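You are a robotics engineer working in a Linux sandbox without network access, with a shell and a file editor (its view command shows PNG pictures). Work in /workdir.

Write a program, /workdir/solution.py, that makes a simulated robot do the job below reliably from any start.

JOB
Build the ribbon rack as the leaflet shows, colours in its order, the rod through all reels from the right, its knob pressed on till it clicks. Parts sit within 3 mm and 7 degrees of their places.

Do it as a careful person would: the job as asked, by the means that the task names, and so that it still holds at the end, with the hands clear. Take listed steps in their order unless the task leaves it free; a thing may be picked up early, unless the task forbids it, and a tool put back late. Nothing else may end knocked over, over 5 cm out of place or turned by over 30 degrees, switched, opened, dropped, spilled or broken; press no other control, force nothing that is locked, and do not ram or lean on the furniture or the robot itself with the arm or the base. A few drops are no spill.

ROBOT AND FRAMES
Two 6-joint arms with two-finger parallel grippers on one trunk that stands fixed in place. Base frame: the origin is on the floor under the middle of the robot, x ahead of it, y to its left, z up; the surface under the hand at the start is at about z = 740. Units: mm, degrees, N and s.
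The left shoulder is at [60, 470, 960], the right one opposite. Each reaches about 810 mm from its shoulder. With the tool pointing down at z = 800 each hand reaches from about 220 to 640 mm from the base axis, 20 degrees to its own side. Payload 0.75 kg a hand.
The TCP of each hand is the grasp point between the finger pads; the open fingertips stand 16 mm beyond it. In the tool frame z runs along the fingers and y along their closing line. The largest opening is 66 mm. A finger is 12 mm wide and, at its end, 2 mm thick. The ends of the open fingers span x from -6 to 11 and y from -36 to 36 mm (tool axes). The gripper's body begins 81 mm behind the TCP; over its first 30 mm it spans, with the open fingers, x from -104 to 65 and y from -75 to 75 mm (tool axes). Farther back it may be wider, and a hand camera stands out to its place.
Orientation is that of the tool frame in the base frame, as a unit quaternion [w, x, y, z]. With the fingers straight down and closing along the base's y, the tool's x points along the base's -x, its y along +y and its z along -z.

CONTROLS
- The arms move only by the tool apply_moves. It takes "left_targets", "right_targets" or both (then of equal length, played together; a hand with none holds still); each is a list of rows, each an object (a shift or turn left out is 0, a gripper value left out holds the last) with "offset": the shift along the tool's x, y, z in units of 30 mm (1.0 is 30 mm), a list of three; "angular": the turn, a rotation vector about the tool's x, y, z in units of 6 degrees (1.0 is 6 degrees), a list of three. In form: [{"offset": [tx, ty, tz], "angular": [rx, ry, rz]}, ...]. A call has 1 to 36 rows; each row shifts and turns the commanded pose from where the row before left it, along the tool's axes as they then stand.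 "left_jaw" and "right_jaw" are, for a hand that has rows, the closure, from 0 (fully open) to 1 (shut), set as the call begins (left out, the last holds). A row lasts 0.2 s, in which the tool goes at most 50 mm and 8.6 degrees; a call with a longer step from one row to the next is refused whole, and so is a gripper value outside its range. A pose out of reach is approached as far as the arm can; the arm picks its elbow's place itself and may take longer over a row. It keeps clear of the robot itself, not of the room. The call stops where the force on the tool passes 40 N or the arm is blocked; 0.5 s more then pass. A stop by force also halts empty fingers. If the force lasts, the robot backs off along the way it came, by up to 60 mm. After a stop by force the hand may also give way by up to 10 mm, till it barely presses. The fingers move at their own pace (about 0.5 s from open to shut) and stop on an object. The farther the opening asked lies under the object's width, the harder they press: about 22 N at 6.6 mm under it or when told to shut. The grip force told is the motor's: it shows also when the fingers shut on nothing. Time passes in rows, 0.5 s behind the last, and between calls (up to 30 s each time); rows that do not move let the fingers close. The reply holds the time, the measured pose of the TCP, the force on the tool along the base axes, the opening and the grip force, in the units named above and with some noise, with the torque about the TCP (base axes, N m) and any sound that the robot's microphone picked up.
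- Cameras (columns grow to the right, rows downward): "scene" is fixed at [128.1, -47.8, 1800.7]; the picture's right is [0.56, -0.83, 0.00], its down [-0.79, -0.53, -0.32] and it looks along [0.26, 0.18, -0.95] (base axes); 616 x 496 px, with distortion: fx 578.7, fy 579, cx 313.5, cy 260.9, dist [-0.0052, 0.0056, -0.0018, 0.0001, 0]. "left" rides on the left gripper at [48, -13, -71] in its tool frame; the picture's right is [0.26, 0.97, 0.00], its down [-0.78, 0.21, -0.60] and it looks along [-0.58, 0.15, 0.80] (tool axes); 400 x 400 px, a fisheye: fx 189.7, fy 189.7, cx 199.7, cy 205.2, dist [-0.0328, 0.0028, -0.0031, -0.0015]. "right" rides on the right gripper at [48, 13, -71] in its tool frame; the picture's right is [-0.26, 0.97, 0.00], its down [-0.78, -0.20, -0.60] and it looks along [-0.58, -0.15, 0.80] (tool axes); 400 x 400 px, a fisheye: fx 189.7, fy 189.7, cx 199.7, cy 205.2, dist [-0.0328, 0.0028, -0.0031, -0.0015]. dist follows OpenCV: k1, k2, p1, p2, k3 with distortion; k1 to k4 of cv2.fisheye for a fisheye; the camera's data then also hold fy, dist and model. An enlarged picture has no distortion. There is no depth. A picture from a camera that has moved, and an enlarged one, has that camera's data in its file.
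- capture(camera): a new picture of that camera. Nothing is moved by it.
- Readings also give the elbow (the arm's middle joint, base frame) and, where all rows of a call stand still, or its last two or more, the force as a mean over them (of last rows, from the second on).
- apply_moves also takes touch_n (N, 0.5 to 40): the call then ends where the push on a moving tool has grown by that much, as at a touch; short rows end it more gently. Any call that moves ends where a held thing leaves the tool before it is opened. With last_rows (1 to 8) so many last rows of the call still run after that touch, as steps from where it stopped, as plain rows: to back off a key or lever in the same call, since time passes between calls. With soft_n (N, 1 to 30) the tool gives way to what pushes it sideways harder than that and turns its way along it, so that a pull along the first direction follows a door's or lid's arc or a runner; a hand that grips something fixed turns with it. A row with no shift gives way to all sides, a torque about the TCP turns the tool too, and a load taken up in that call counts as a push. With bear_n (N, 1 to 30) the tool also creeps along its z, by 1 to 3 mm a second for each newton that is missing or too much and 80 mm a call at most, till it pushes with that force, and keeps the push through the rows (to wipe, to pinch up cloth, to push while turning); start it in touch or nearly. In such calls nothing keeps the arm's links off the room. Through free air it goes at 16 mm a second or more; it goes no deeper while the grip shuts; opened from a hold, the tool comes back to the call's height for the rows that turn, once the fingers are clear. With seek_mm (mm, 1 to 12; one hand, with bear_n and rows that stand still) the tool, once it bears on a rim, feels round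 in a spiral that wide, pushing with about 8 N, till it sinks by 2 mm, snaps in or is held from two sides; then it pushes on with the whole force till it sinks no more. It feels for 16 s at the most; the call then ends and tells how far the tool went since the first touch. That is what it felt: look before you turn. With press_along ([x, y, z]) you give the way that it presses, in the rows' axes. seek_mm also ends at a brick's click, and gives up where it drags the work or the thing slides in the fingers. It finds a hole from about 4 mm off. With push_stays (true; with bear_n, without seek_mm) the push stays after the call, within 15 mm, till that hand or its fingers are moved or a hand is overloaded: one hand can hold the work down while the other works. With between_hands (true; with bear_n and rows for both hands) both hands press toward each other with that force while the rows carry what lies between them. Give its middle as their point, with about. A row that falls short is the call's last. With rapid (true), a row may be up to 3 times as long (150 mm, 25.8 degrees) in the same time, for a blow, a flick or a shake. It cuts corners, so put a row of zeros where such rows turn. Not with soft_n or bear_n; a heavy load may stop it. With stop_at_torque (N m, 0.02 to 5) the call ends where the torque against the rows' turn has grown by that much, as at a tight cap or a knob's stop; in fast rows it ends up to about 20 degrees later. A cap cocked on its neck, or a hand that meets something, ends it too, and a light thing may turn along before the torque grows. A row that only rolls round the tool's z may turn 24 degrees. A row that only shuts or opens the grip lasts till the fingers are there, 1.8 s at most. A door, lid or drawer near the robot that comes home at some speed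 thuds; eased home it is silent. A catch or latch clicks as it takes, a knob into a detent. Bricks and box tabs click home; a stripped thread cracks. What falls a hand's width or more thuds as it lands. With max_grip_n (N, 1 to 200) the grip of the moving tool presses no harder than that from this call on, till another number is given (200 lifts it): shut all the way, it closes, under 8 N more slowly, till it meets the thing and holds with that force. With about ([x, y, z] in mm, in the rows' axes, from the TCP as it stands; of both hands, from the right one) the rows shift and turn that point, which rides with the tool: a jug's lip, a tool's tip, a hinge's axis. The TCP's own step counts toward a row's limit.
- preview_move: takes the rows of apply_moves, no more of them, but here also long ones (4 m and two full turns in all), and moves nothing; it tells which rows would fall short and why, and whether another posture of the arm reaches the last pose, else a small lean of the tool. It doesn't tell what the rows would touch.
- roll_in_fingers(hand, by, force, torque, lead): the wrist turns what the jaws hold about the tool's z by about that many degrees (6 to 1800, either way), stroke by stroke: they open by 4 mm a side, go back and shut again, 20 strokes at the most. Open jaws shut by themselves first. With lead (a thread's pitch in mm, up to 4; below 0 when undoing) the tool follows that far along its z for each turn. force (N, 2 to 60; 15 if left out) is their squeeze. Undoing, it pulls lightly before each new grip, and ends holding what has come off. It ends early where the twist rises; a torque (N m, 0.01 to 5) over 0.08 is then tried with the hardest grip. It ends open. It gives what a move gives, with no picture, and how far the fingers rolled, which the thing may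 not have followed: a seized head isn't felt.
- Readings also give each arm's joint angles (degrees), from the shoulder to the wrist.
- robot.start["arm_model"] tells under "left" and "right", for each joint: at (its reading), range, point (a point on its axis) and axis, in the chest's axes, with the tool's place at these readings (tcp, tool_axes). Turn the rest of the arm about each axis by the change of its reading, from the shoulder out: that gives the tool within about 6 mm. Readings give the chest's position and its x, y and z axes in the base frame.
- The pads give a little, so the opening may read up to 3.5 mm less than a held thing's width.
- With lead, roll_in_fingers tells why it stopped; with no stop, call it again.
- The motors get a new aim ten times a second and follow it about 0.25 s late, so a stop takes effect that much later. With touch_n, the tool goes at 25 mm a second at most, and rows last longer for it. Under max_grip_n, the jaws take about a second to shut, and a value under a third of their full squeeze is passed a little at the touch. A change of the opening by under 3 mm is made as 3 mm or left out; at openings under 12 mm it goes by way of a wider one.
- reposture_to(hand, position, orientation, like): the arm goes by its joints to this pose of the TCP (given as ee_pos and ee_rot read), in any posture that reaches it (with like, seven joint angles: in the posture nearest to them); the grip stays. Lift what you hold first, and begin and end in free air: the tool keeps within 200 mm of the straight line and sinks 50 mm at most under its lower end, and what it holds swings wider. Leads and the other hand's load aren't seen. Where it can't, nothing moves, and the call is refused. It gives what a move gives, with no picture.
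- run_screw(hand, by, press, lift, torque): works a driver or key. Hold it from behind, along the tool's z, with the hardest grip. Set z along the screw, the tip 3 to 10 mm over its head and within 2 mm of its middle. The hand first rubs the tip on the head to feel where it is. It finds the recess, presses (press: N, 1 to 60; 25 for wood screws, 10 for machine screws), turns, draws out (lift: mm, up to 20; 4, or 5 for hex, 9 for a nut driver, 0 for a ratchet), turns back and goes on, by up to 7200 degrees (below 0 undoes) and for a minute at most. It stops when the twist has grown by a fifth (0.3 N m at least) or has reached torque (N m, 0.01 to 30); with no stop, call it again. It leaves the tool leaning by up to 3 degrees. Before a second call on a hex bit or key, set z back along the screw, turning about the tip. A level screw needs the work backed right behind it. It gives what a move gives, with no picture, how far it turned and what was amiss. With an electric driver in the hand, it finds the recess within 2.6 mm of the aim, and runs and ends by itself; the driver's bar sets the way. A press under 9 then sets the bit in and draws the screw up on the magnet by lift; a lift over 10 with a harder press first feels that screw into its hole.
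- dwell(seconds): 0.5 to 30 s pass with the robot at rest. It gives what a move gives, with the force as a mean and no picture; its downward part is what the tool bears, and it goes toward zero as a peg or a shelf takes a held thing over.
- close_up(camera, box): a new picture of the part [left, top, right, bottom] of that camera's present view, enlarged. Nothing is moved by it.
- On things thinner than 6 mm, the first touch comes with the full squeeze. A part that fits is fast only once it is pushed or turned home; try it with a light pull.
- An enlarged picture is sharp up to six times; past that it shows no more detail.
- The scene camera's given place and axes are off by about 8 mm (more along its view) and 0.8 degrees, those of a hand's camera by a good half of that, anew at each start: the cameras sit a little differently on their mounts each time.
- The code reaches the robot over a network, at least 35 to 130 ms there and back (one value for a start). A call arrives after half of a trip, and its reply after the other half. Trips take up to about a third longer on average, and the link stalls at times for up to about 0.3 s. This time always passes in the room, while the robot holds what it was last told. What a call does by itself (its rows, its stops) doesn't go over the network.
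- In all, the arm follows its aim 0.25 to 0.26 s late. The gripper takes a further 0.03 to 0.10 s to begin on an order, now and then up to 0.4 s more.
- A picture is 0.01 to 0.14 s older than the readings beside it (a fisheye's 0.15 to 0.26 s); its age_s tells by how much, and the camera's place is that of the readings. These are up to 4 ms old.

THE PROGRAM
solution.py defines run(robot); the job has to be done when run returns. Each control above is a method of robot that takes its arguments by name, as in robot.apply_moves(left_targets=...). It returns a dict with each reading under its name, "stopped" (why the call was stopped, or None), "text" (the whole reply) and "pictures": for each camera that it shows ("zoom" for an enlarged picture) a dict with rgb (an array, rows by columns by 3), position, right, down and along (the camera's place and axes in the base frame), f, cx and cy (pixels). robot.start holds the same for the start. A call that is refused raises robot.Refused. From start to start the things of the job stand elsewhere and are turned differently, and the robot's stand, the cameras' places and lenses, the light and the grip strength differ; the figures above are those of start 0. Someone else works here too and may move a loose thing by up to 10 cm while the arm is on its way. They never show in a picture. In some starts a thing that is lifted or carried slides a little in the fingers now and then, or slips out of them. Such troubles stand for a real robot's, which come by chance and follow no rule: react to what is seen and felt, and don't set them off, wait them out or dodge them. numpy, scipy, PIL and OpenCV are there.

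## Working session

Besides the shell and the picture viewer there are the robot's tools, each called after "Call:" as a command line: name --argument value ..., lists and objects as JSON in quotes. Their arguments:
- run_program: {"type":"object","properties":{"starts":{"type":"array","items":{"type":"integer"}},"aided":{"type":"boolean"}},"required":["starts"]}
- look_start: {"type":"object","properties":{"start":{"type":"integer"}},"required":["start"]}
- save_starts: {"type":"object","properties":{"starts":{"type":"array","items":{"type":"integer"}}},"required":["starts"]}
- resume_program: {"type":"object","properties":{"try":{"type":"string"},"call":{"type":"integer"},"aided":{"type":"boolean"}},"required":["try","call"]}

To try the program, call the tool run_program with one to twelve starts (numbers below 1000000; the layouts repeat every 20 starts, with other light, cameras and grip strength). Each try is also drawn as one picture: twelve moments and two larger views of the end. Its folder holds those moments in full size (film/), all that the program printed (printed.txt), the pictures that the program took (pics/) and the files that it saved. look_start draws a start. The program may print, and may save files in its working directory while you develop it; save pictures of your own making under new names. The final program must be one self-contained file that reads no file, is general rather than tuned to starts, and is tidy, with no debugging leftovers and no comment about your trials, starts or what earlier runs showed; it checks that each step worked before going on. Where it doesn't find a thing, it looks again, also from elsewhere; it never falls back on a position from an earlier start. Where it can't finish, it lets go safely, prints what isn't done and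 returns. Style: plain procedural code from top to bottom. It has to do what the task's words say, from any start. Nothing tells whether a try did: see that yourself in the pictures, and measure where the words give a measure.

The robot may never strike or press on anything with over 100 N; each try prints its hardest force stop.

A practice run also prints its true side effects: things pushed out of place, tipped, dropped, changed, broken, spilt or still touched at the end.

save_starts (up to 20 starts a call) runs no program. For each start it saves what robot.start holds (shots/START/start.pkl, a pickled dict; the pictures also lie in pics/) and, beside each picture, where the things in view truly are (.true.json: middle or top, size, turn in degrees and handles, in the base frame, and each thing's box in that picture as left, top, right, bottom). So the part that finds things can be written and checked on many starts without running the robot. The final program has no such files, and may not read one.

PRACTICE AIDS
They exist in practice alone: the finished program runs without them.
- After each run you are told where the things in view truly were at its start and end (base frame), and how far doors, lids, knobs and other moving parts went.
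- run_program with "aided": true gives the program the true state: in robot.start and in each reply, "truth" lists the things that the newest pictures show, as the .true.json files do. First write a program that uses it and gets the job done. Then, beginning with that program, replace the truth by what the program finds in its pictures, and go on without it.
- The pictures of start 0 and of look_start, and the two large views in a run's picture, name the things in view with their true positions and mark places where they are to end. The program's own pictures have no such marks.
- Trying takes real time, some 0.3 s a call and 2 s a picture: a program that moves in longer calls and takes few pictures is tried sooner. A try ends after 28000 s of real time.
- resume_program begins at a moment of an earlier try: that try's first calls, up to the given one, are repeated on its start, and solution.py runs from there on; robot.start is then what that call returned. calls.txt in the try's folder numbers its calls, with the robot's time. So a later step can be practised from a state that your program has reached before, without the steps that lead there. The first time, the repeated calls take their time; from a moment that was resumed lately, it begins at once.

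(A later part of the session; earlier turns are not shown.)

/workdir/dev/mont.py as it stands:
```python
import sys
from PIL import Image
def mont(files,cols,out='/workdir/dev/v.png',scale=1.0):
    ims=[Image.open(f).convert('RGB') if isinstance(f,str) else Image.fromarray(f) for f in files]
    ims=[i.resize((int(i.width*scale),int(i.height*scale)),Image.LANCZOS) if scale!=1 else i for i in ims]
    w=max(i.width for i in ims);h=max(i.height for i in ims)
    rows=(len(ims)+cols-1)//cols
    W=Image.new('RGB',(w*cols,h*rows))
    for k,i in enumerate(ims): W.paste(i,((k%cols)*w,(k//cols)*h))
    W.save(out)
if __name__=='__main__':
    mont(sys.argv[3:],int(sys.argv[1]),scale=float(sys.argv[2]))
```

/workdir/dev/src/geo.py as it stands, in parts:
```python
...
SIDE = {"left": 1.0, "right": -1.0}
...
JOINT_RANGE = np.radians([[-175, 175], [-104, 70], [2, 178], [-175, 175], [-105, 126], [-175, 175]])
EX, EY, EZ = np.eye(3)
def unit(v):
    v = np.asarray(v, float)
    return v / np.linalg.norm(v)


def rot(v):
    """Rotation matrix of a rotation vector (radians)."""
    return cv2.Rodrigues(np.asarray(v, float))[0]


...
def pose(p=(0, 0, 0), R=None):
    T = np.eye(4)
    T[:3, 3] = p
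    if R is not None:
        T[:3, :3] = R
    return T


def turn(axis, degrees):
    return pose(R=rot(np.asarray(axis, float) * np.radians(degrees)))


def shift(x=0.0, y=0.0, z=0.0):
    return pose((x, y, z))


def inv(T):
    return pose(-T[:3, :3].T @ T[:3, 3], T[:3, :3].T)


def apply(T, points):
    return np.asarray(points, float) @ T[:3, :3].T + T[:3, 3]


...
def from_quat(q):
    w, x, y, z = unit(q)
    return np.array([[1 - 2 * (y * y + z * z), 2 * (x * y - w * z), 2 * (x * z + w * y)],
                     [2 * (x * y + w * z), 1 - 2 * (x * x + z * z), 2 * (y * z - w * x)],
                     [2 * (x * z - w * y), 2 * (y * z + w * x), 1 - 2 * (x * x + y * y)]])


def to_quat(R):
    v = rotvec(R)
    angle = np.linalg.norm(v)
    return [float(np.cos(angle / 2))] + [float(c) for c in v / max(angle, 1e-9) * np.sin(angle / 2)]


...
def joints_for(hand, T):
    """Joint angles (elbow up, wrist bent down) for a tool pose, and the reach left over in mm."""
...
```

```bash
cd /workdir && cat > dev/src/x_collect.py <<'EOF'
import pickle
def cam_pose(p): return pose(p['position'],np.array([p['right'],p['down'],p['along']]).T)
def tool_R(yaw,tilt,roll=0):
    return (turn(EZ,yaw)@turn(EY,180-tilt)@turn(EX,roll))
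def pix(p,pts):
    c=apply(inv(cam_pose(p)),pts)
    if p.get('model')=='fisheye':
        r=np.hypot(c[:,0],c[:,1]);t=np.arctan2(r,c[:,2]);k=p['dist']
        t=t*(1+k[0]*t**2+k[1]*t**4+k[2]*t**6+k[3]*t**8)
        return c[:,:2]*(t/r*p['f'])[:,None]+[p['cx'],p['cy']]
    return c[:,:2]/c[:,2:]*p['f']+[p['cx'],p['cy']]
def run(robot):
    st=robot.start
    tr={}
    for t in st['truth']: tr.setdefault(t['name'],[]).append(t)
    read=lambda r,h:pose(r[h+'_ee_pos'],from_quat(r[h+'_ee_rot']))
    mount={h:inv(read(st,h))@cam_pose(st['pictures'][h]) for h in SIDE}
    log=[]
    def go(h,T):
        q,m=joints_for(h,T)
        if m<5: print('far',m); return None
        like=np.insert(np.degrees(q)*[-SIDE[h],1,1,-SIDE[h],1,-SIDE[h]],2,0)
        try: r=robot.reposture_to(hand=h,position=T[:3,3].tolist(),orientation=to_quat(T[:3,:3]),like=like.tolist())
        except robot.Refused as e: print(e); return None
        r=robot.dwell(seconds=0.5)
        return r
    def view(h,name,pt,dist,yaw,tilt,roll=0,half=70,zooms=()):
        T=tool_R(yaw,tilt,roll)
        C=T@mount[h]
        T[:3,3]=np.array(pt)-C[:3,2]*dist-C[:3,3]
        if T[2,3]<850: print('low',name,T[2,3]); return
        r=go(h,T)
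        if r is None: return
        pics=[robot.capture(camera=h)['pictures'][h]]
        pics.append(robot.close_up(camera=h,box=[200-half,200-half,200+half,200+half])['pictures']['zoom'])
        for z,hh in zooms:
            u=pix(pics[0],[z])[0]
            pics.append(robot.close_up(camera=h,box=[int(u[0]-hh),int(u[1]-hh),int(u[0]+hh),int(u[1]+hh)])['pictures']['zoom'])
        log.append(dict(hand=h,name=name,cmd=T,r=r,pics=pics))
    b=np.array(tr['ribbon rack base'][0]['centre'])
    go('left',shift(300,450,1000)@tool_R(0,0)); go('right',shift(250,-450,1000)@tool_R(0,0))
    sc=st['pictures']['scene']
    ends=sorted([t['centre'] for t in tr['rack end']],key=lambda c:c[1])
    divs=sorted([t['centre'] for t in tr['rack divider']],key=lambda c:c[1])
    rod=tr['reel rod'][0]; a=np.radians(rod['yaw']); ra=np.array([np.sin(a),-np.cos(a),0])
    for nm,pt,hh in [('base',b,75),('base',b,45),('end',ends[0],40),('end',ends[1],40),('reel',tr['green satin reel'][0]['centre'],30),('rod',rod['centre'],65),('rodhead',rod['centre']+ra*80,25),('rodtip',rod['centre']-ra*80,25),('bar',tr['guide bar'][0]['centre'],60)]:
        u=pix(sc,[pt])[0]
        try: log.append(dict(hand='scene',name=nm,pics=[robot.close_up(camera='scene',box=[int(max(0,u[0]-hh)),int(max(0,u[1]-hh*.8)),int(min(616,u[0]+hh)),int(min(496,u[1]+hh*.8))])['pictures']['zoom']]))
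        except robot.Refused as e: print(e)
    view('left','endR',ends[0],190,-60,10,half=60); 
    view('left','endL',ends[1],190,-90,10,half=60)
    view('left','endL',ends[1],190,-60,0,half=60)
    view('left','endL',ends[1],200,0,15,half=60)
    view('left','div',divs[1],190,-80,0,half=60)
    view('left','reel',tr['yellow satin reel'][0]['centre'],200,-90,10,half=45)
    view('left','reel',tr['yellow satin reel'][0]['centre'],190,0,-10,half=45)
    view('left','cradle',tr['purple satin reel'][0]['centre'],300,0,-10,half=95)
    for d,yaw,tilt,roll in [(220,0,15,0),(220,-30,15,0),(200,-60,15,0),(260,-90,20,0),(200,-45,0,0),(300,-45,30,0),(250,0,20,-15),(250,-20,25,10)]:
        view('left','base',b,d,yaw,tilt,roll,half=85)
    go('left',shift(300,450,1000)@tool_R(0,0))
    view('right','rod',rod['centre'],220,0,-10,half=95,zooms=[(rod['centre']+ra*85,40),(rod['centre']-ra*85,40)])
    view('right','rodhead',rod['centre']+ra*90,180,0,-15,half=36)
    view('right','rodtip',rod['centre']-ra*90,180,0,-15,half=36)
    view('right','bar',tr['guide bar'][0]['centre'],220,90,-10,half=95)
    for d,yaw,tilt,roll in [(220,0,15,0),(220,30,15,0),(200,60,15,0),(260,90,20,0),(200,45,0,0),(300,45,30,0),(250,0,20,15),(250,20,25,-10)]:
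        view('right','base',b,d,yaw,tilt,roll,half=85)
    pickle.dump(dict(log=log,start=st),open('log.pkl','wb'))
EOF
cat dev/src/geo.py dev/src/x_collect.py > solution.py
```

```text
(no output)
```

Call:
run_program --starts '[15]' --aided true

```text
start 15: the program ran to its end; ended at 41 s after 57 calls; force stops 0; side effects: none; picture: runs/004_start15/film.png
truly, at the start (base frame, mm): ribbon rack base middle [483.0, 27.0, 752.0], turned -72.0 degrees; rack end middle [505.0, 450.0, 784.0], turned -82.0 degrees; rack divider middle [510.0, 411.0, 783.0], turned -82.0 degrees; rack divider middle [516.0, 371.0, 783.0], turned -82.0 degrees; rack divider middle [522.0, 332.0, 783.0], turned -82.0 degrees; rack divider middle [527.0, 292.0, 783.0], turned -82.0 degrees; rack end middle [533.0, 252.0, 784.0], turned -82.0 degrees; red satin reel middle [305.0, 319.0, 778.0], turned 74.0 degrees; yellow satin reel middle [350.0, 475.0, 778.0], turned 74.0 degrees; green satin reel middle [291.0, 267.0, 778.0], turned 74.0 degrees; blue satin reel middle [335.0, 423.0, 778.0], turned 74.0 degrees; purple satin reel middle [320.0, 371.0, 778.0], turned 74.0 degrees; reel rod middle [334.0, -255.0, 760.0], turned 24.0 degrees; guide bar middle [444.0, -233.0, 746.0], turned -87.0 degrees; rod knob middle [342.0, 41.0, 750.0], turned 9.0 degrees; reel cradle middle [320.0, 371.0, 747.0], turned -106.0 degrees
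truly, at the end (base frame, mm): ribbon rack base middle [483.0, 27.0, 752.0], turned -72.0 degrees; rack end middle [505.0, 450.0, 784.0], turned -82.0 degrees; rack divider middle [510.0, 411.0, 783.0], turned -82.0 degrees; rack divider middle [516.0, 371.0, 783.0], turned -82.0 degrees; rack divider middle [522.0, 332.0, 783.0], turned -82.0 degrees; rack divider middle [527.0, 292.0, 783.0], turned -82.0 degrees; rack end middle [533.0, 252.0, 784.0], turned -82.0 degrees; red satin reel middle [305.0, 319.0, 778.0], turned 74.0 degrees; yellow satin reel middle [350.0, 475.0, 778.0], turned 74.0 degrees; green satin reel middle [291.0, 267.0, 778.0], turned 74.0 degrees; blue satin reel middle [335.0, 423.0, 778.0], turned 74.0 degrees; purple satin reel middle [320.0, 371.0, 778.0], turned 74.0 degrees; reel rod middle [334.0, -255.0, 760.0], turned 24.0 degrees; guide bar middle [444.0, -233.0, 746.0], turned -87.0 degrees; rod knob middle [342.0, 41.0, 750.0], turned 9.0 degrees; rod rest middle [312.0, -280.0, 751.0], turned -65.0 degrees
low base 833.5891248401696
low base 833.5891248401696
low base 821.0854517671365
low base 846.5192817798784
low base 841.5014334354953
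low base 836.5328033937981
low base 830.9730498167711
low base 830.8871489278212
low rodhead 845.4108522324722
low rodtip 845.4108522324722
low base 833.7320263083928
low base 833.7320263083928
low base 821.2227135795498
low base 846.6826386621655
low base 841.612759633354
low base 836.7267728526069
low base 830.7142529711318
low base 831.321782447199
```

```bash
cd /workdir && python3 -c "
import pickle,sys
sys.path.insert(0,'dev')
from mont import mont
import glob
d=sorted(glob.glob('runs/*'))[-1];print(d)
L=pickle.load(open(d+'/log.pkl','rb'))['log']
print([(i,l['hand'][0],l['name']) for i,l in enumerate(L)])
mont([l['pics'][0]['rgb'] for l in L if l['hand']=='scene'],3)
mont([p['rgb'] for l in L if l['hand']!='scene' and l['name']!='base' for p in l['pics'][1:]],5,'dev/v2.png')
"
```

```text
runs/004_start15
[(0, 's', 'base'), (1, 's', 'base'), (2, 's', 'end'), (3, 's', 'end'), (4, 's', 'reel'), (5, 's', 'rod'), (6, 's', 'rodhead'), (7, 's', 'rodtip'), (8, 's', 'bar'), (9, 'l', 'endR'), (10, 'l', 'endL'), (11, 'l', 'endL'), (12, 'l', 'endL'), (13, 'l', 'div'), (14, 'l', 'reel'), (15, 'l', 'reel'), (16, 'l', 'cradle'), (17, 'r', 'rod'), (18, 'r', 'bar')]
```

View /workdir/dev/v.png

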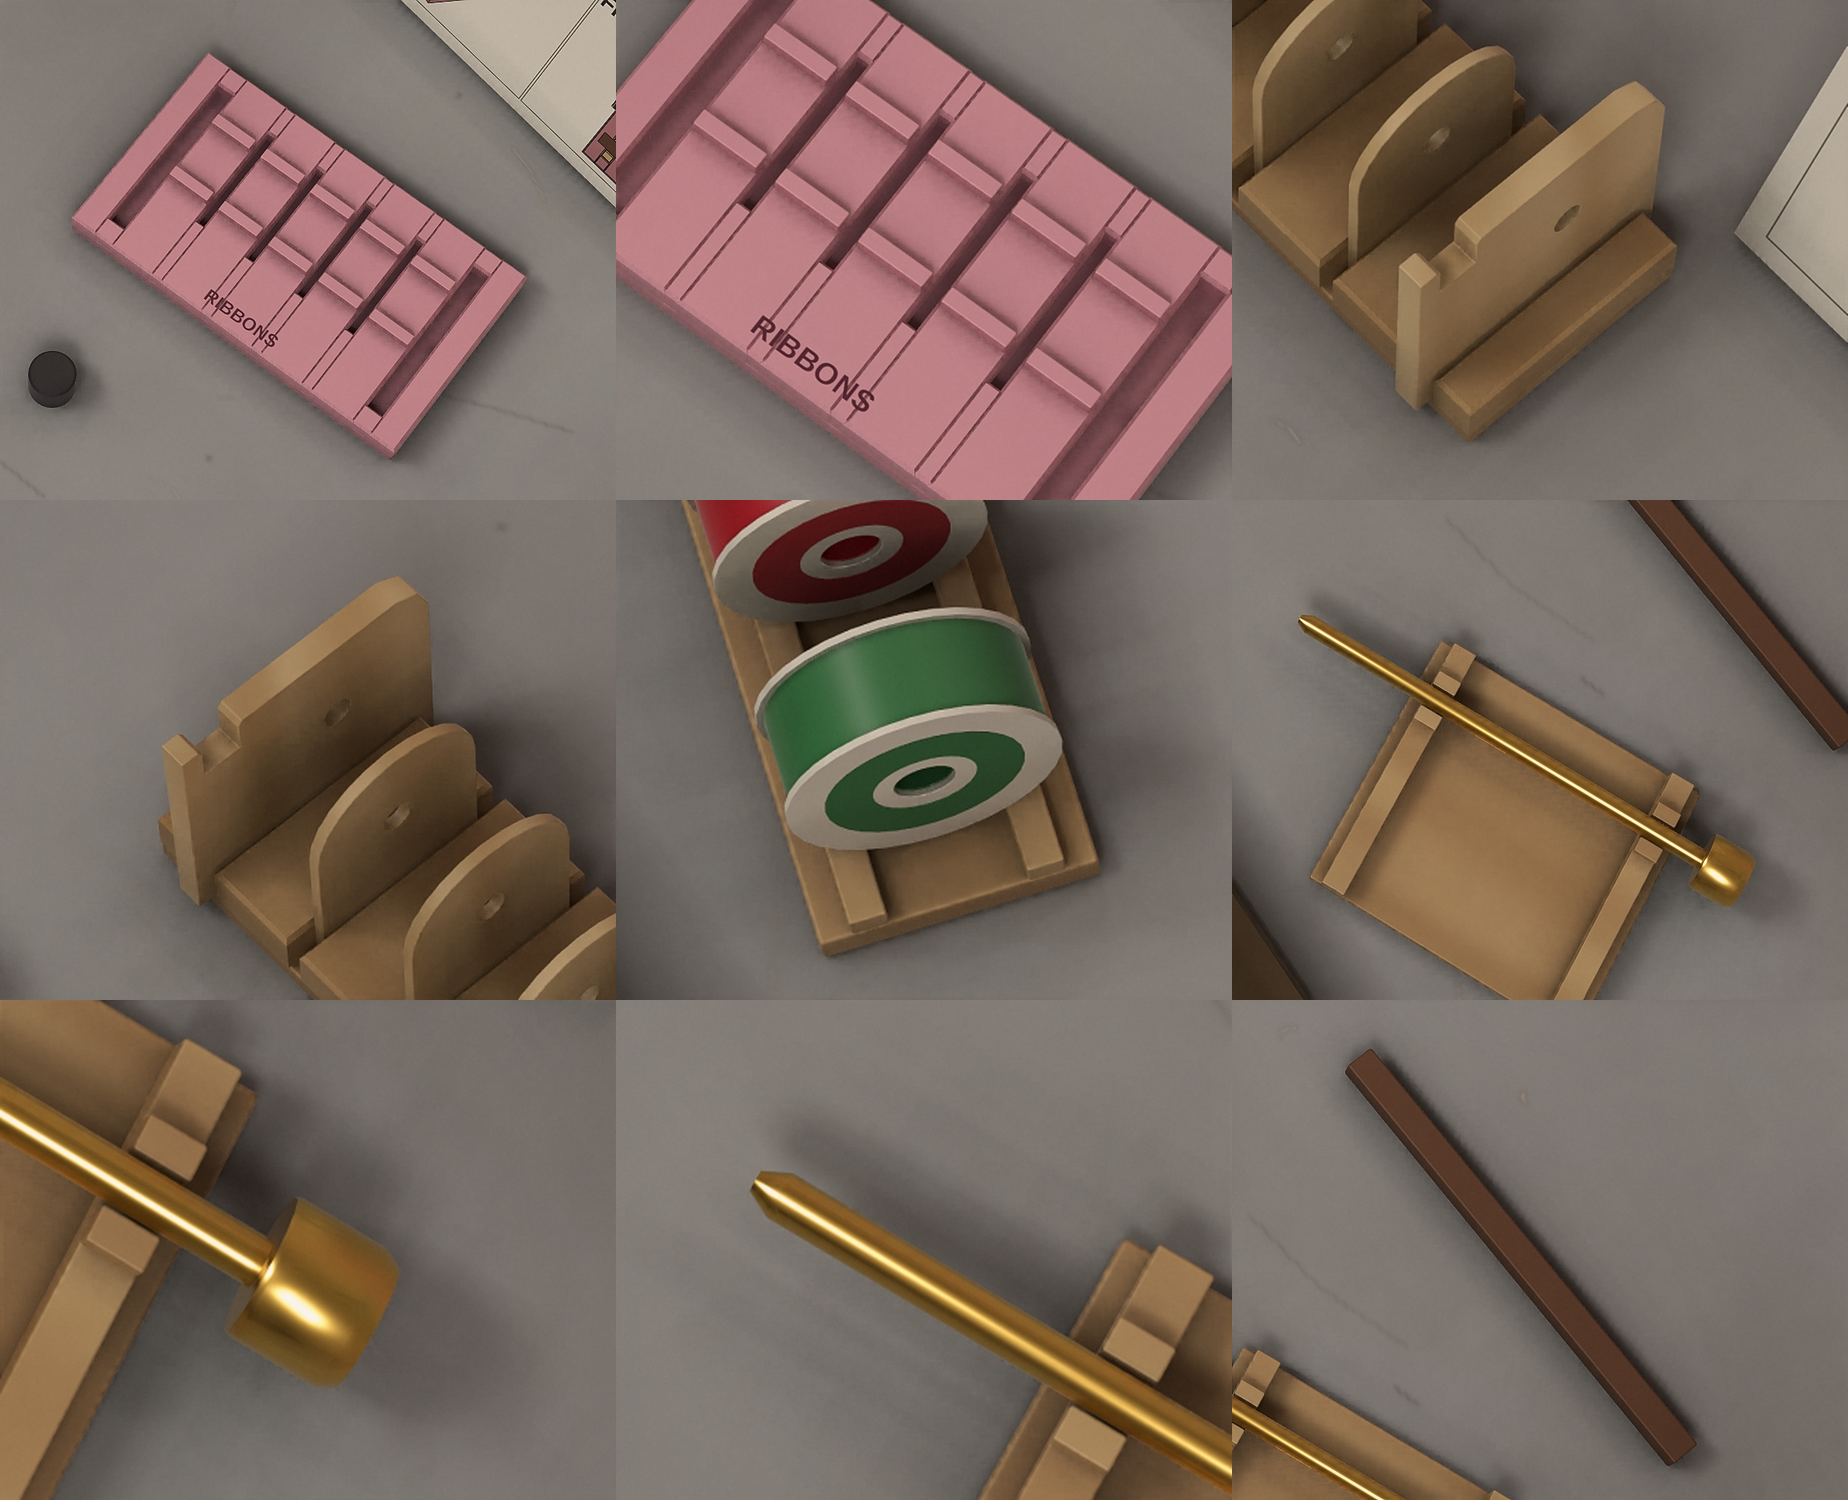

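View /workdir/dev/v2.png

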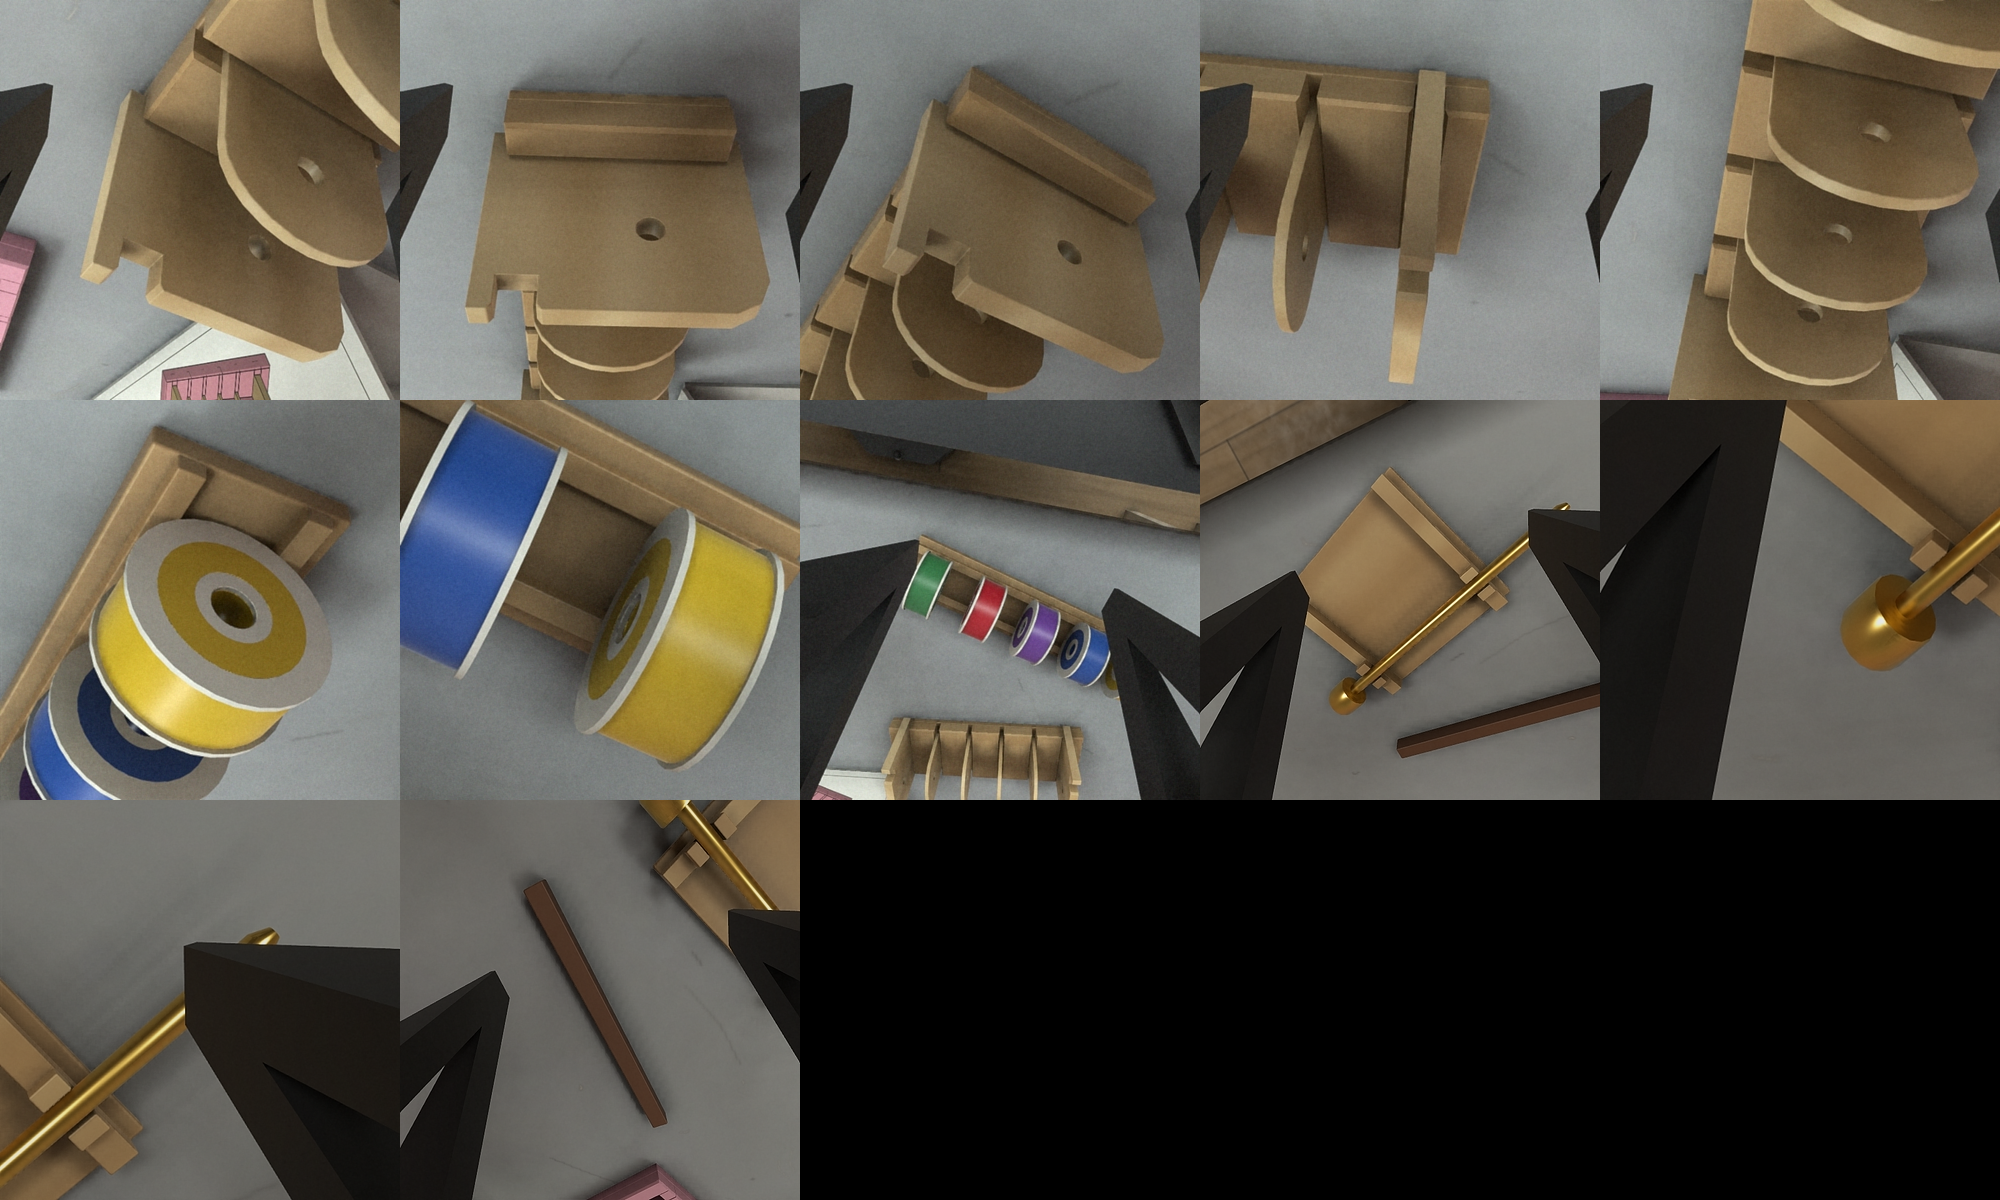

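```bash
cd /workdir && python3 - <<'EOF'
s=open('dev/src/x_collect.py').read()
i=s.index("    def view(h,name")
head=s[:i]
open('dev/src/x_head.py','w').write(head)
body='''
    rng=np.random.default_rng(int(tr['ribbon rack base'][0]['centre'][0]))
    b=np.array(tr['ribbon rack base'][0]['centre'])
    by=tr['ribbon rack base'][0]['yaw']
    corners=apply(shift(*b)@turn(EZ,by),[[i*100,j*58,6] for i in(-1,1) for j in (-1,1)])
    go('left',shift(300,450,1000)@tool_R(0,0)); go('right',shift(250,-450,1000)@tool_R(0,0))
    sc=st['pictures']['scene']
    u=pix(sc,corners); lo=u.min(0)-12; hi=u.max(0)+12
    log.append(dict(hand='scene',name='base',pics=[robot.close_up(camera='scene',box=[int(lo[0]),int(lo[1]),int(hi[0]),int(hi[1])])['pictures']['zoom']]))
    for h in SIDE:
        poses=[]
        while len(poses)<24:
            yaw=-SIDE[h]*rng.uniform(-25,110); tilt=rng.uniform(-15,45); roll=rng.uniform(-25,25)
            T=tool_R(yaw,tilt,roll); C=T@mount[h]
            d=rng.uniform(200,420)
            dirn=apply(C,[[rng.uniform(-.3,.3),rng.uniform(-.5,.2),1]])[0]-C[:3,3]
            T[:3,3]=b-unit(dirn)*d-C[:3,3]
            q,m=joints_for(h,T)
            body=apply(T,[[i,j,-81] for i in(-104,65) for j in(-75,75)])
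            if T[2,3]<(810 if np.hypot(*(T[:2,3]-b[:2]))<90 else 860) or m<10 or body[:,2].min()<860 or T[0,3]<170 or body[:,0].max()>560 or np.any(q<JOINT_RANGE[:,0]+.1) or np.any(q>JOINT_RANGE[:,1]-.1) or q[4]<.4: continue
            poses.append((yaw,T))
        poses.sort(key=lambda a:a[0])
        for _,T in poses:
            r=go(h,T)
            if r is None: continue
            C=read(r,h)@mount[h]
            p=dict(st['pictures'][h],position=C[:3,3],right=C[:3,0],down=C[:3,1],along=C[:3,2])
            u=pix(p,corners); lo=np.maximum(u.min(0)-18,30); hi=np.minimum(u.max(0)+18,370)
            log.append(dict(hand=h,name='base',cmd=T,r=r,pics=[robot.close_up(camera=h,box=[int(lo[0]),int(lo[1]),int(hi[0]),int(hi[1])])['pictures']['zoom']]))
        go(h,shift(300,450*SIDE[h],1000)@tool_R(0,0))
    pickle.dump(dict(log=log,start=st),open('log.pkl','wb'))
'''
open('dev/src/x_collect2.py','w').write(head+body)
EOF
cat dev/src/geo.py dev/src/x_collect2.py > solution.py
```

```text
(no output)
```

Call:
run_program --starts '[2,13,0]' --aided true

```text
start 2: the program ran to its end; ended at 142 s after 153 calls; force stops 0; side effects: none; picture: runs/005_start2/film.png
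truly, at the start (base frame, mm): ribbon rack base middle [387.0, -14.0, 752.0], turned 71.0 degrees; rack end middle [444.0, 373.0, 784.0], turned -91.0 degrees; rack divider middle [443.0, 333.0, 783.0], turned -91.0 degrees; rack divider middle [442.0, 293.0, 783.0], turned -91.0 degrees; rack divider middle [441.0, 253.0, 783.0], turned -91.0 degrees; rack divider middle [440.0, 213.0, 783.0], turned -91.0 degrees; rack end middle [439.0, 173.0, 784.0], turned -91.0 degrees; red satin reel middle [259.0, 262.0, 778.0], turned 89.0 degrees; yellow satin reel middle [263.0, 424.0, 778.0], turned 88.0 degrees; green satin reel middle [258.0, 208.0, 778.0], turned 89.0 degrees; blue satin reel middle [262.0, 370.0, 778.0], turned 88.0 degrees; purple satin reel middle [260.0, 316.0, 778.0], turned 89.0 degrees; reel rod middle [280.0, -262.0, 760.0], turned 25.0 degrees; guide bar middle [437.0, -217.0, 746.0], turned 155.0 degrees; rod knob middle [355.0, 243.0, 750.0], turned -52.0 degrees; slotted stand middle [442.0, 273.0, 750.0], turned -91.0 degrees
truly, at the end (base frame, mm): ribbon rack base middle [387.0, -14.0, 752.0], turned 71.0 degrees; rack end middle [444.0, 373.0, 784.0], turned -91.0 degrees; rack divider middle [443.0, 333.0, 783.0], turned -91.0 degrees; rack divider middle [442.0, 293.0, 783.0], turned -91.0 degrees; rack divider middle [441.0, 253.0, 783.0], turned -91.0 degrees; rack divider middle [440.0, 213.0, 783.0], turned -91.0 degrees; rack end middle [439.0, 173.0, 784.0], turned -91.0 degrees; red satin reel middle [259.0, 262.0, 778.0], turned 89.0 degrees; yellow satin reel middle [263.0, 424.0, 778.0], turned 88.0 degrees; green satin reel middle [258.0, 208.0, 778.0], turned 89.0 degrees; blue satin reel middle [262.0, 370.0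, 778.0], turned 88.0 degrees; purple satin reel middle [260.0, 316.0, 778.0], turned 89.0 degrees; reel rod middle [280.0, -262.0, 760.0], turned 25.0 degrees; guide bar middle [437.0, -217.0, 746.0], turned 155.0 degrees; rod knob middle [355.0, 243.0, 750.0], turned -52.0 degrees; reel cradle middle [260.0, 316.0, 747.0], turned -91.0 degrees

start 13: the program ran to its end; ended at 145 s after 153 calls; force stops 0; side effects: none; picture: runs/005_start13/film.png
truly, at the start (base frame, mm): ribbon rack base middle [386.0, 114.0, 752.0], turned 1.0 degrees; rack end middle [413.0, 487.0, 784.0], turned -84.0 degrees; rack divider middle [417.0, 447.0, 783.0], turned -84.0 degrees; rack divider middle [421.0, 407.0, 783.0], turned -84.0 degrees; rack divider middle [425.0, 367.0, 783.0], turned -84.0 degrees; rack divider middle [429.0, 327.0, 783.0], turned -84.0 degrees; rack end middle [433.0, 287.0, 784.0], turned -84.0 degrees; red satin reel middle [233.0, 278.0, 778.0], turned 81.0 degrees; yellow satin reel middle [259.0, 438.0, 778.0], turned 81.0 degrees; green satin reel middle [224.0, 224.0, 778.0], turned 81.0 degrees; blue satin reel middle [250.0, 384.0, 778.0], turned 81.0 degrees; purple satin reel middle [242.0, 331.0, 778.0], turned 81.0 degrees; reel rod middle [360.0, -223.0, 760.0], turned -19.0 degrees; guide bar middle [320.0, -81.0, 746.0], turned 179.0 degrees; rod knob middle [240.0, 107.0, 750.0], turned -102.0 degrees; slotted stand middle [423.0, 387.0, 750.0], turned -84.0 degrees
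truly, at the end (base frame, mm): ribbon rack base middle [386.0, 114.0, 752.0], turned 1.0 degrees; rack end middle [413.0, 487.0, 784.0], turned -84.0 degrees; rack divider middle [417.0, 447.0, 783.0], turned -84.0 degrees; rack divider middle [421.0, 407.0, 783.0], turned -84.0 degrees; rack divider middle [425.0, 367.0, 783.0], turned -84.0 degrees; rack divider middle [429.0, 327.0, 783.0], turned -84.0 degrees; rack end middle [433.0, 287.0, 784.0], turned -84.0 degrees; red satin reel middle [233.0, 278.0, 778.0], turned 81.0 degrees; yellow satin reel middle [259.0, 438.0, 778.0], turned 81.0 degrees; green satin reel middle [224.0, 224.0, 778.0], turned 81.0 degrees; blue satin reel middle [250.0, 384.0, 778.0], turned 81.0 degrees; purple satin reel middle [242.0, 331.0, 778.0], turned 81.0 degrees; reel rod middle [360.0, -223.0, 760.0], turned -19.0 degrees; guide bar middle [320.0, -81.0, 746.0], turned 179.0 degrees; rod knob middle [240.0, 107.0, 750.0], turned -102.0 degrees; reel cradle middle [242.0, 331.0, 747.0], turned -99.0 degrees

start 0: the program ran to its end; ended at 140 s after 153 calls; force stops 0; side effects: none; picture: runs/005_start0/film.png
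truly, at the start (base frame, mm): ribbon rack base middle [445.0, 25.0, 752.0], turned 164.0 degrees; rack end middle [430.0, 492.0, 784.0], turned -81.0 degrees; rack divider middle [436.0, 453.0, 783.0], turned -81.0 degrees; rack divider middle [443.0, 413.0, 783.0], turned -81.0 degrees; rack divider middle [449.0, 374.0, 783.0], turned -81.0 degrees; rack divider middle [455.0, 334.0, 783.0], turned -81.0 degrees; rack end middle [461.0, 295.0, 784.0], turned -81.0 degrees; red satin reel middle [292.0, 263.0, 778.0], turned 82.0 degrees; yellow satin reel middle [314.0, 424.0, 778.0], turned 82.0 degrees; green satin reel middle [285.0, 210.0, 778.0], turned 83.0 degrees; blue satin reel middle [307.0, 370.0, 778.0], turned 82.0 degrees; purple satin reel middle [300.0, 317.0, 778.0], turned 82.0 degrees; reel rod middle [370.0, -266.0, 760.0], turned 29.0 degrees; guide bar middle [454.0, -126.0, 746.0], turned 173.0 degrees; rod knob middle [291.0, 123.0, 750.0], turned 3.0 degrees; slotted stand middle [446.0, 393.0, 750.0], turned -81.0 degrees
truly, at the end (base frame, mm): ribbon rack base middle [445.0, 25.0, 752.0], turned 164.0 degrees; rack end middle [430.0, 492.0, 784.0], turned -81.0 degrees; rack divider middle [436.0, 453.0, 783.0], turned -81.0 degrees; rack divider middle [443.0, 413.0, 783.0], turned -81.0 degrees; rack divider middle [449.0, 374.0, 783.0], turned -81.0 degrees; rack divider middle [455.0, 334.0, 783.0], turned -81.0 degrees; rack end middle [461.0, 295.0, 784.0], turned -81.0 degrees; red satin reel middle [292.0, 263.0, 778.0], turned 82.0 degrees; yellow satin reel middle [314.0, 424.0, 778.0], turned 82.0 degrees; green satin reel middle [285.0, 210.0, 778.0], turned 83.0 degrees; blue satin reel middle [307.0, 370.0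, 778.0], turned 82.0 degrees; purple satin reel middle [300.0, 317.0, 778.0], turned 82.0 degrees; reel rod middle [370.0, -266.0, 760.0], turned 29.0 degrees; guide bar middle [454.0, -126.0, 746.0], turned 173.0 degrees; rod knob middle [291.0, 123.0, 750.0], turned 3.0 degrees; reel cradle middle [300.0, 317.0, 747.0], turned -98.0 degrees
```

```bash
cd /workdir && ls runs && python3 -c "
import pickle,sys
sys.path.insert(0,'dev')
from mont import mont
import glob
d=sorted(glob.glob('runs/*start2'))[-1];print(d)
L=pickle.load(open(d+'/log.pkl','rb'))['log']
mont([l['pics'][0]['rgb'] for l in L if l['hand']!='scene'][::4],4,scale=0.9)
"
```

```text
002_start12
003_start12
004_start15
005_start0
005_start13
005_start2
runs/005_start2
```

View /workdir/dev/v.png

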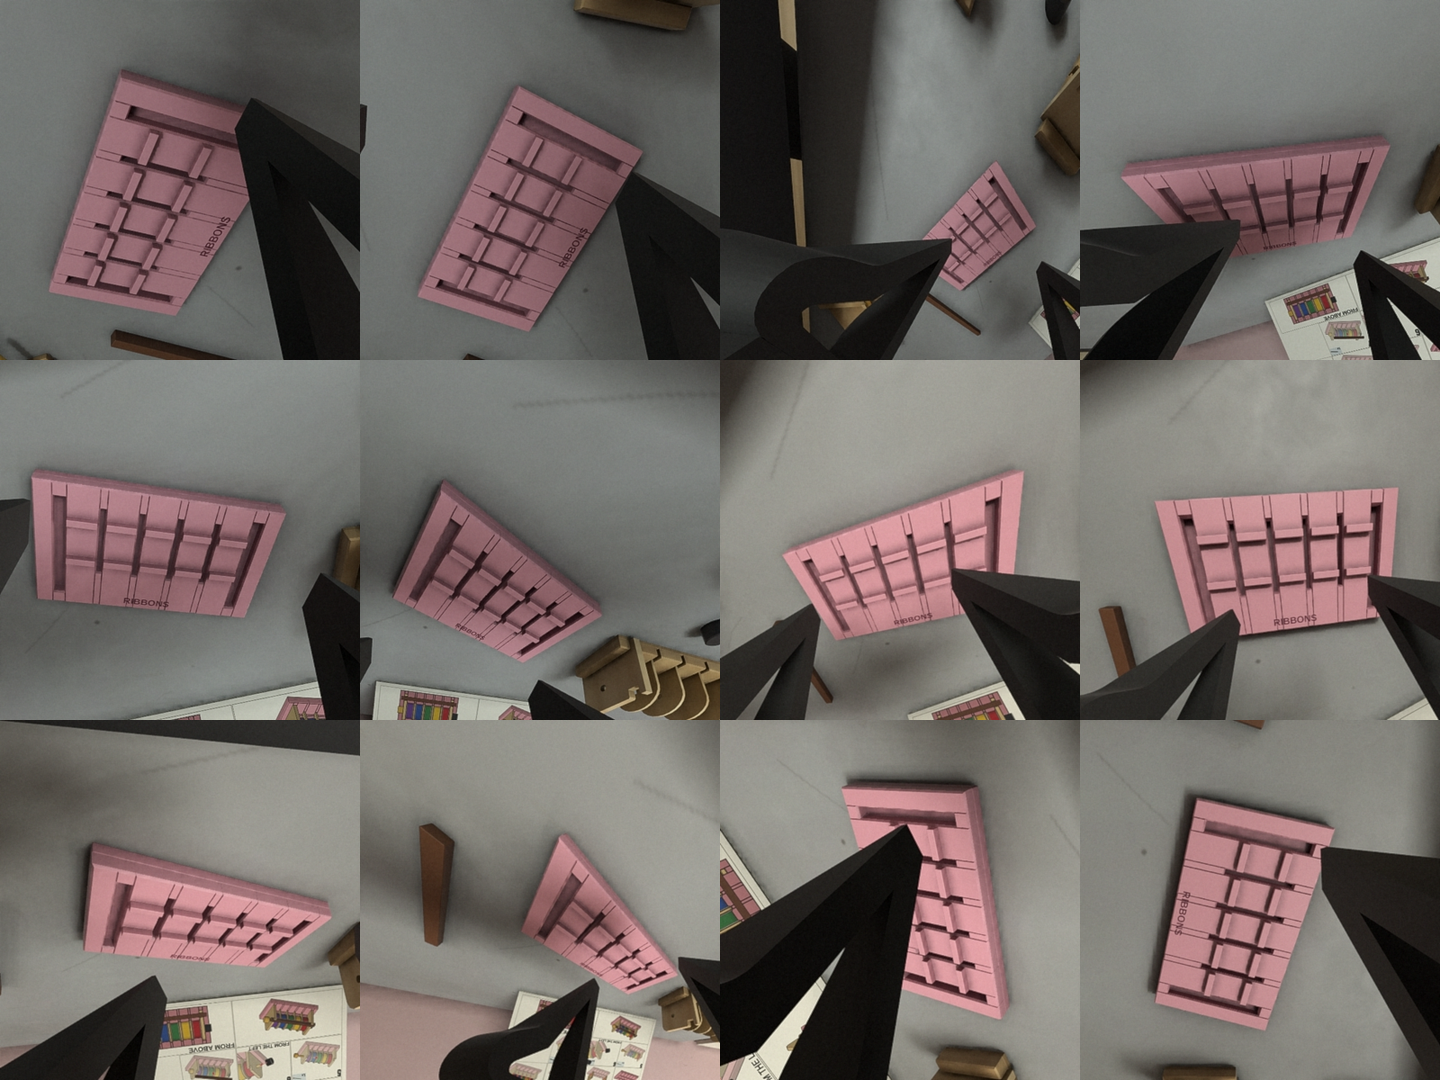

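```bash
cd /workdir && cat > dev/u.py <<'EOF'
import sys,pickle,glob,json
sys.path.insert(0,'/workdir/dev/src'); sys.path.insert(0,'/workdir/dev')
from geo import *
from mont import mont
from PIL import Image
np.set_printoptions(precision=2,suppress=True,linewidth=160)
def cam_pose(p): return pose(p['position'],np.array([p['right'],p['down'],p['along']]).T)
def pin(p,c): return c[:,:2]/c[:,2:]*p['f']+[p['cx'],p['cy']]
def rectify(p,CT,xr,yr,S=6,grid=10):
    """CT: plane frame in camera; plane z=0"""
    xs=np.arange(xr[0],xr[1],1/S); ys=np.arange(yr[1],yr[0],-1/S)
    X,Y=np.meshgrid(xs,ys)
    u=pin(p,apply(CT,np.c_[X.ravel(),Y.ravel(),0*X.ravel()])).astype(np.float32)
    im=cv2.remap(p['rgb'],u[:,0].reshape(X.shape),u[:,1].reshape(X.shape),cv2.INTER_CUBIC)
    if grid:
        for x in range(int(np.ceil(xr[0]/grid))*grid,int(xr[1]),grid):
            for y in range(int(np.ceil(yr[0]/grid))*grid,int(yr[1]),grid):
                cv2.circle(im,(int(round((x-xr[0])*S)),int(round((yr[1]-y)*S))),1,(0,0,255),-1)
            cv2.putText(im,str(x),(int((x-xr[0])*S)-8,12),0,0.4,(255,255,0))
        for y in range(int(np.ceil(yr[0]/grid))*grid,int(yr[1]),grid): cv2.putText(im,str(y),(0,int((yr[1]-y)*S)+4),0,0.4,(255,255,0))
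    return im
def pnp(p,P,U):
    K=np.array([[p['f'],0,p['cx']],[0,p['f'],p['cy']],[0,0,1]])
    ok,rv,tv=cv2.solvePnP(np.array(P,float),np.array(U,float),K,None,flags=cv2.SOLVEPNP_SQPNP)
    rv,tv=cv2.solvePnPRefineLM(np.array(P,float),np.array(U,float),K,None,rv,tv)
    return pose(tv.ravel(),rot(rv.ravel()))
EOF
cat > dev/t.py <<'EOF'
from u import *
from scipy.optimize import least_squares
L=pickle.load(open('runs/004_start15/log.pkl','rb'))['log']
p=L[0]['pics'][0]
C=inv(cam_pose(p))
P=np.array([[-100,-58,0],[-100,58,0],[100,58,0],[100,-58,0]])
U=np.array([[72,217],[209.5,52.5],[527.5,277],[394.5,450]])
f=lambda x:(pin(p,apply(C@shift(*x[:3])@turn(EZ,x[3]),P))-U).ravel()
x=least_squares(f,[483,27,758,-72]).x;print(x,f(x))
CT=C@shift(*x[:3])@turn(EZ,x[3])
Image.fromarray(rectify(p,CT,(-108,108),(-66,66),7)).save('dev/v.png')
EOF
python3 dev/t.py
```

```text
[480.85  32.89 751.98 -72.93] [ 0.91 -0.1  -0.26 -0.22 -0.25 -0.96 -0.39  1.25]
```

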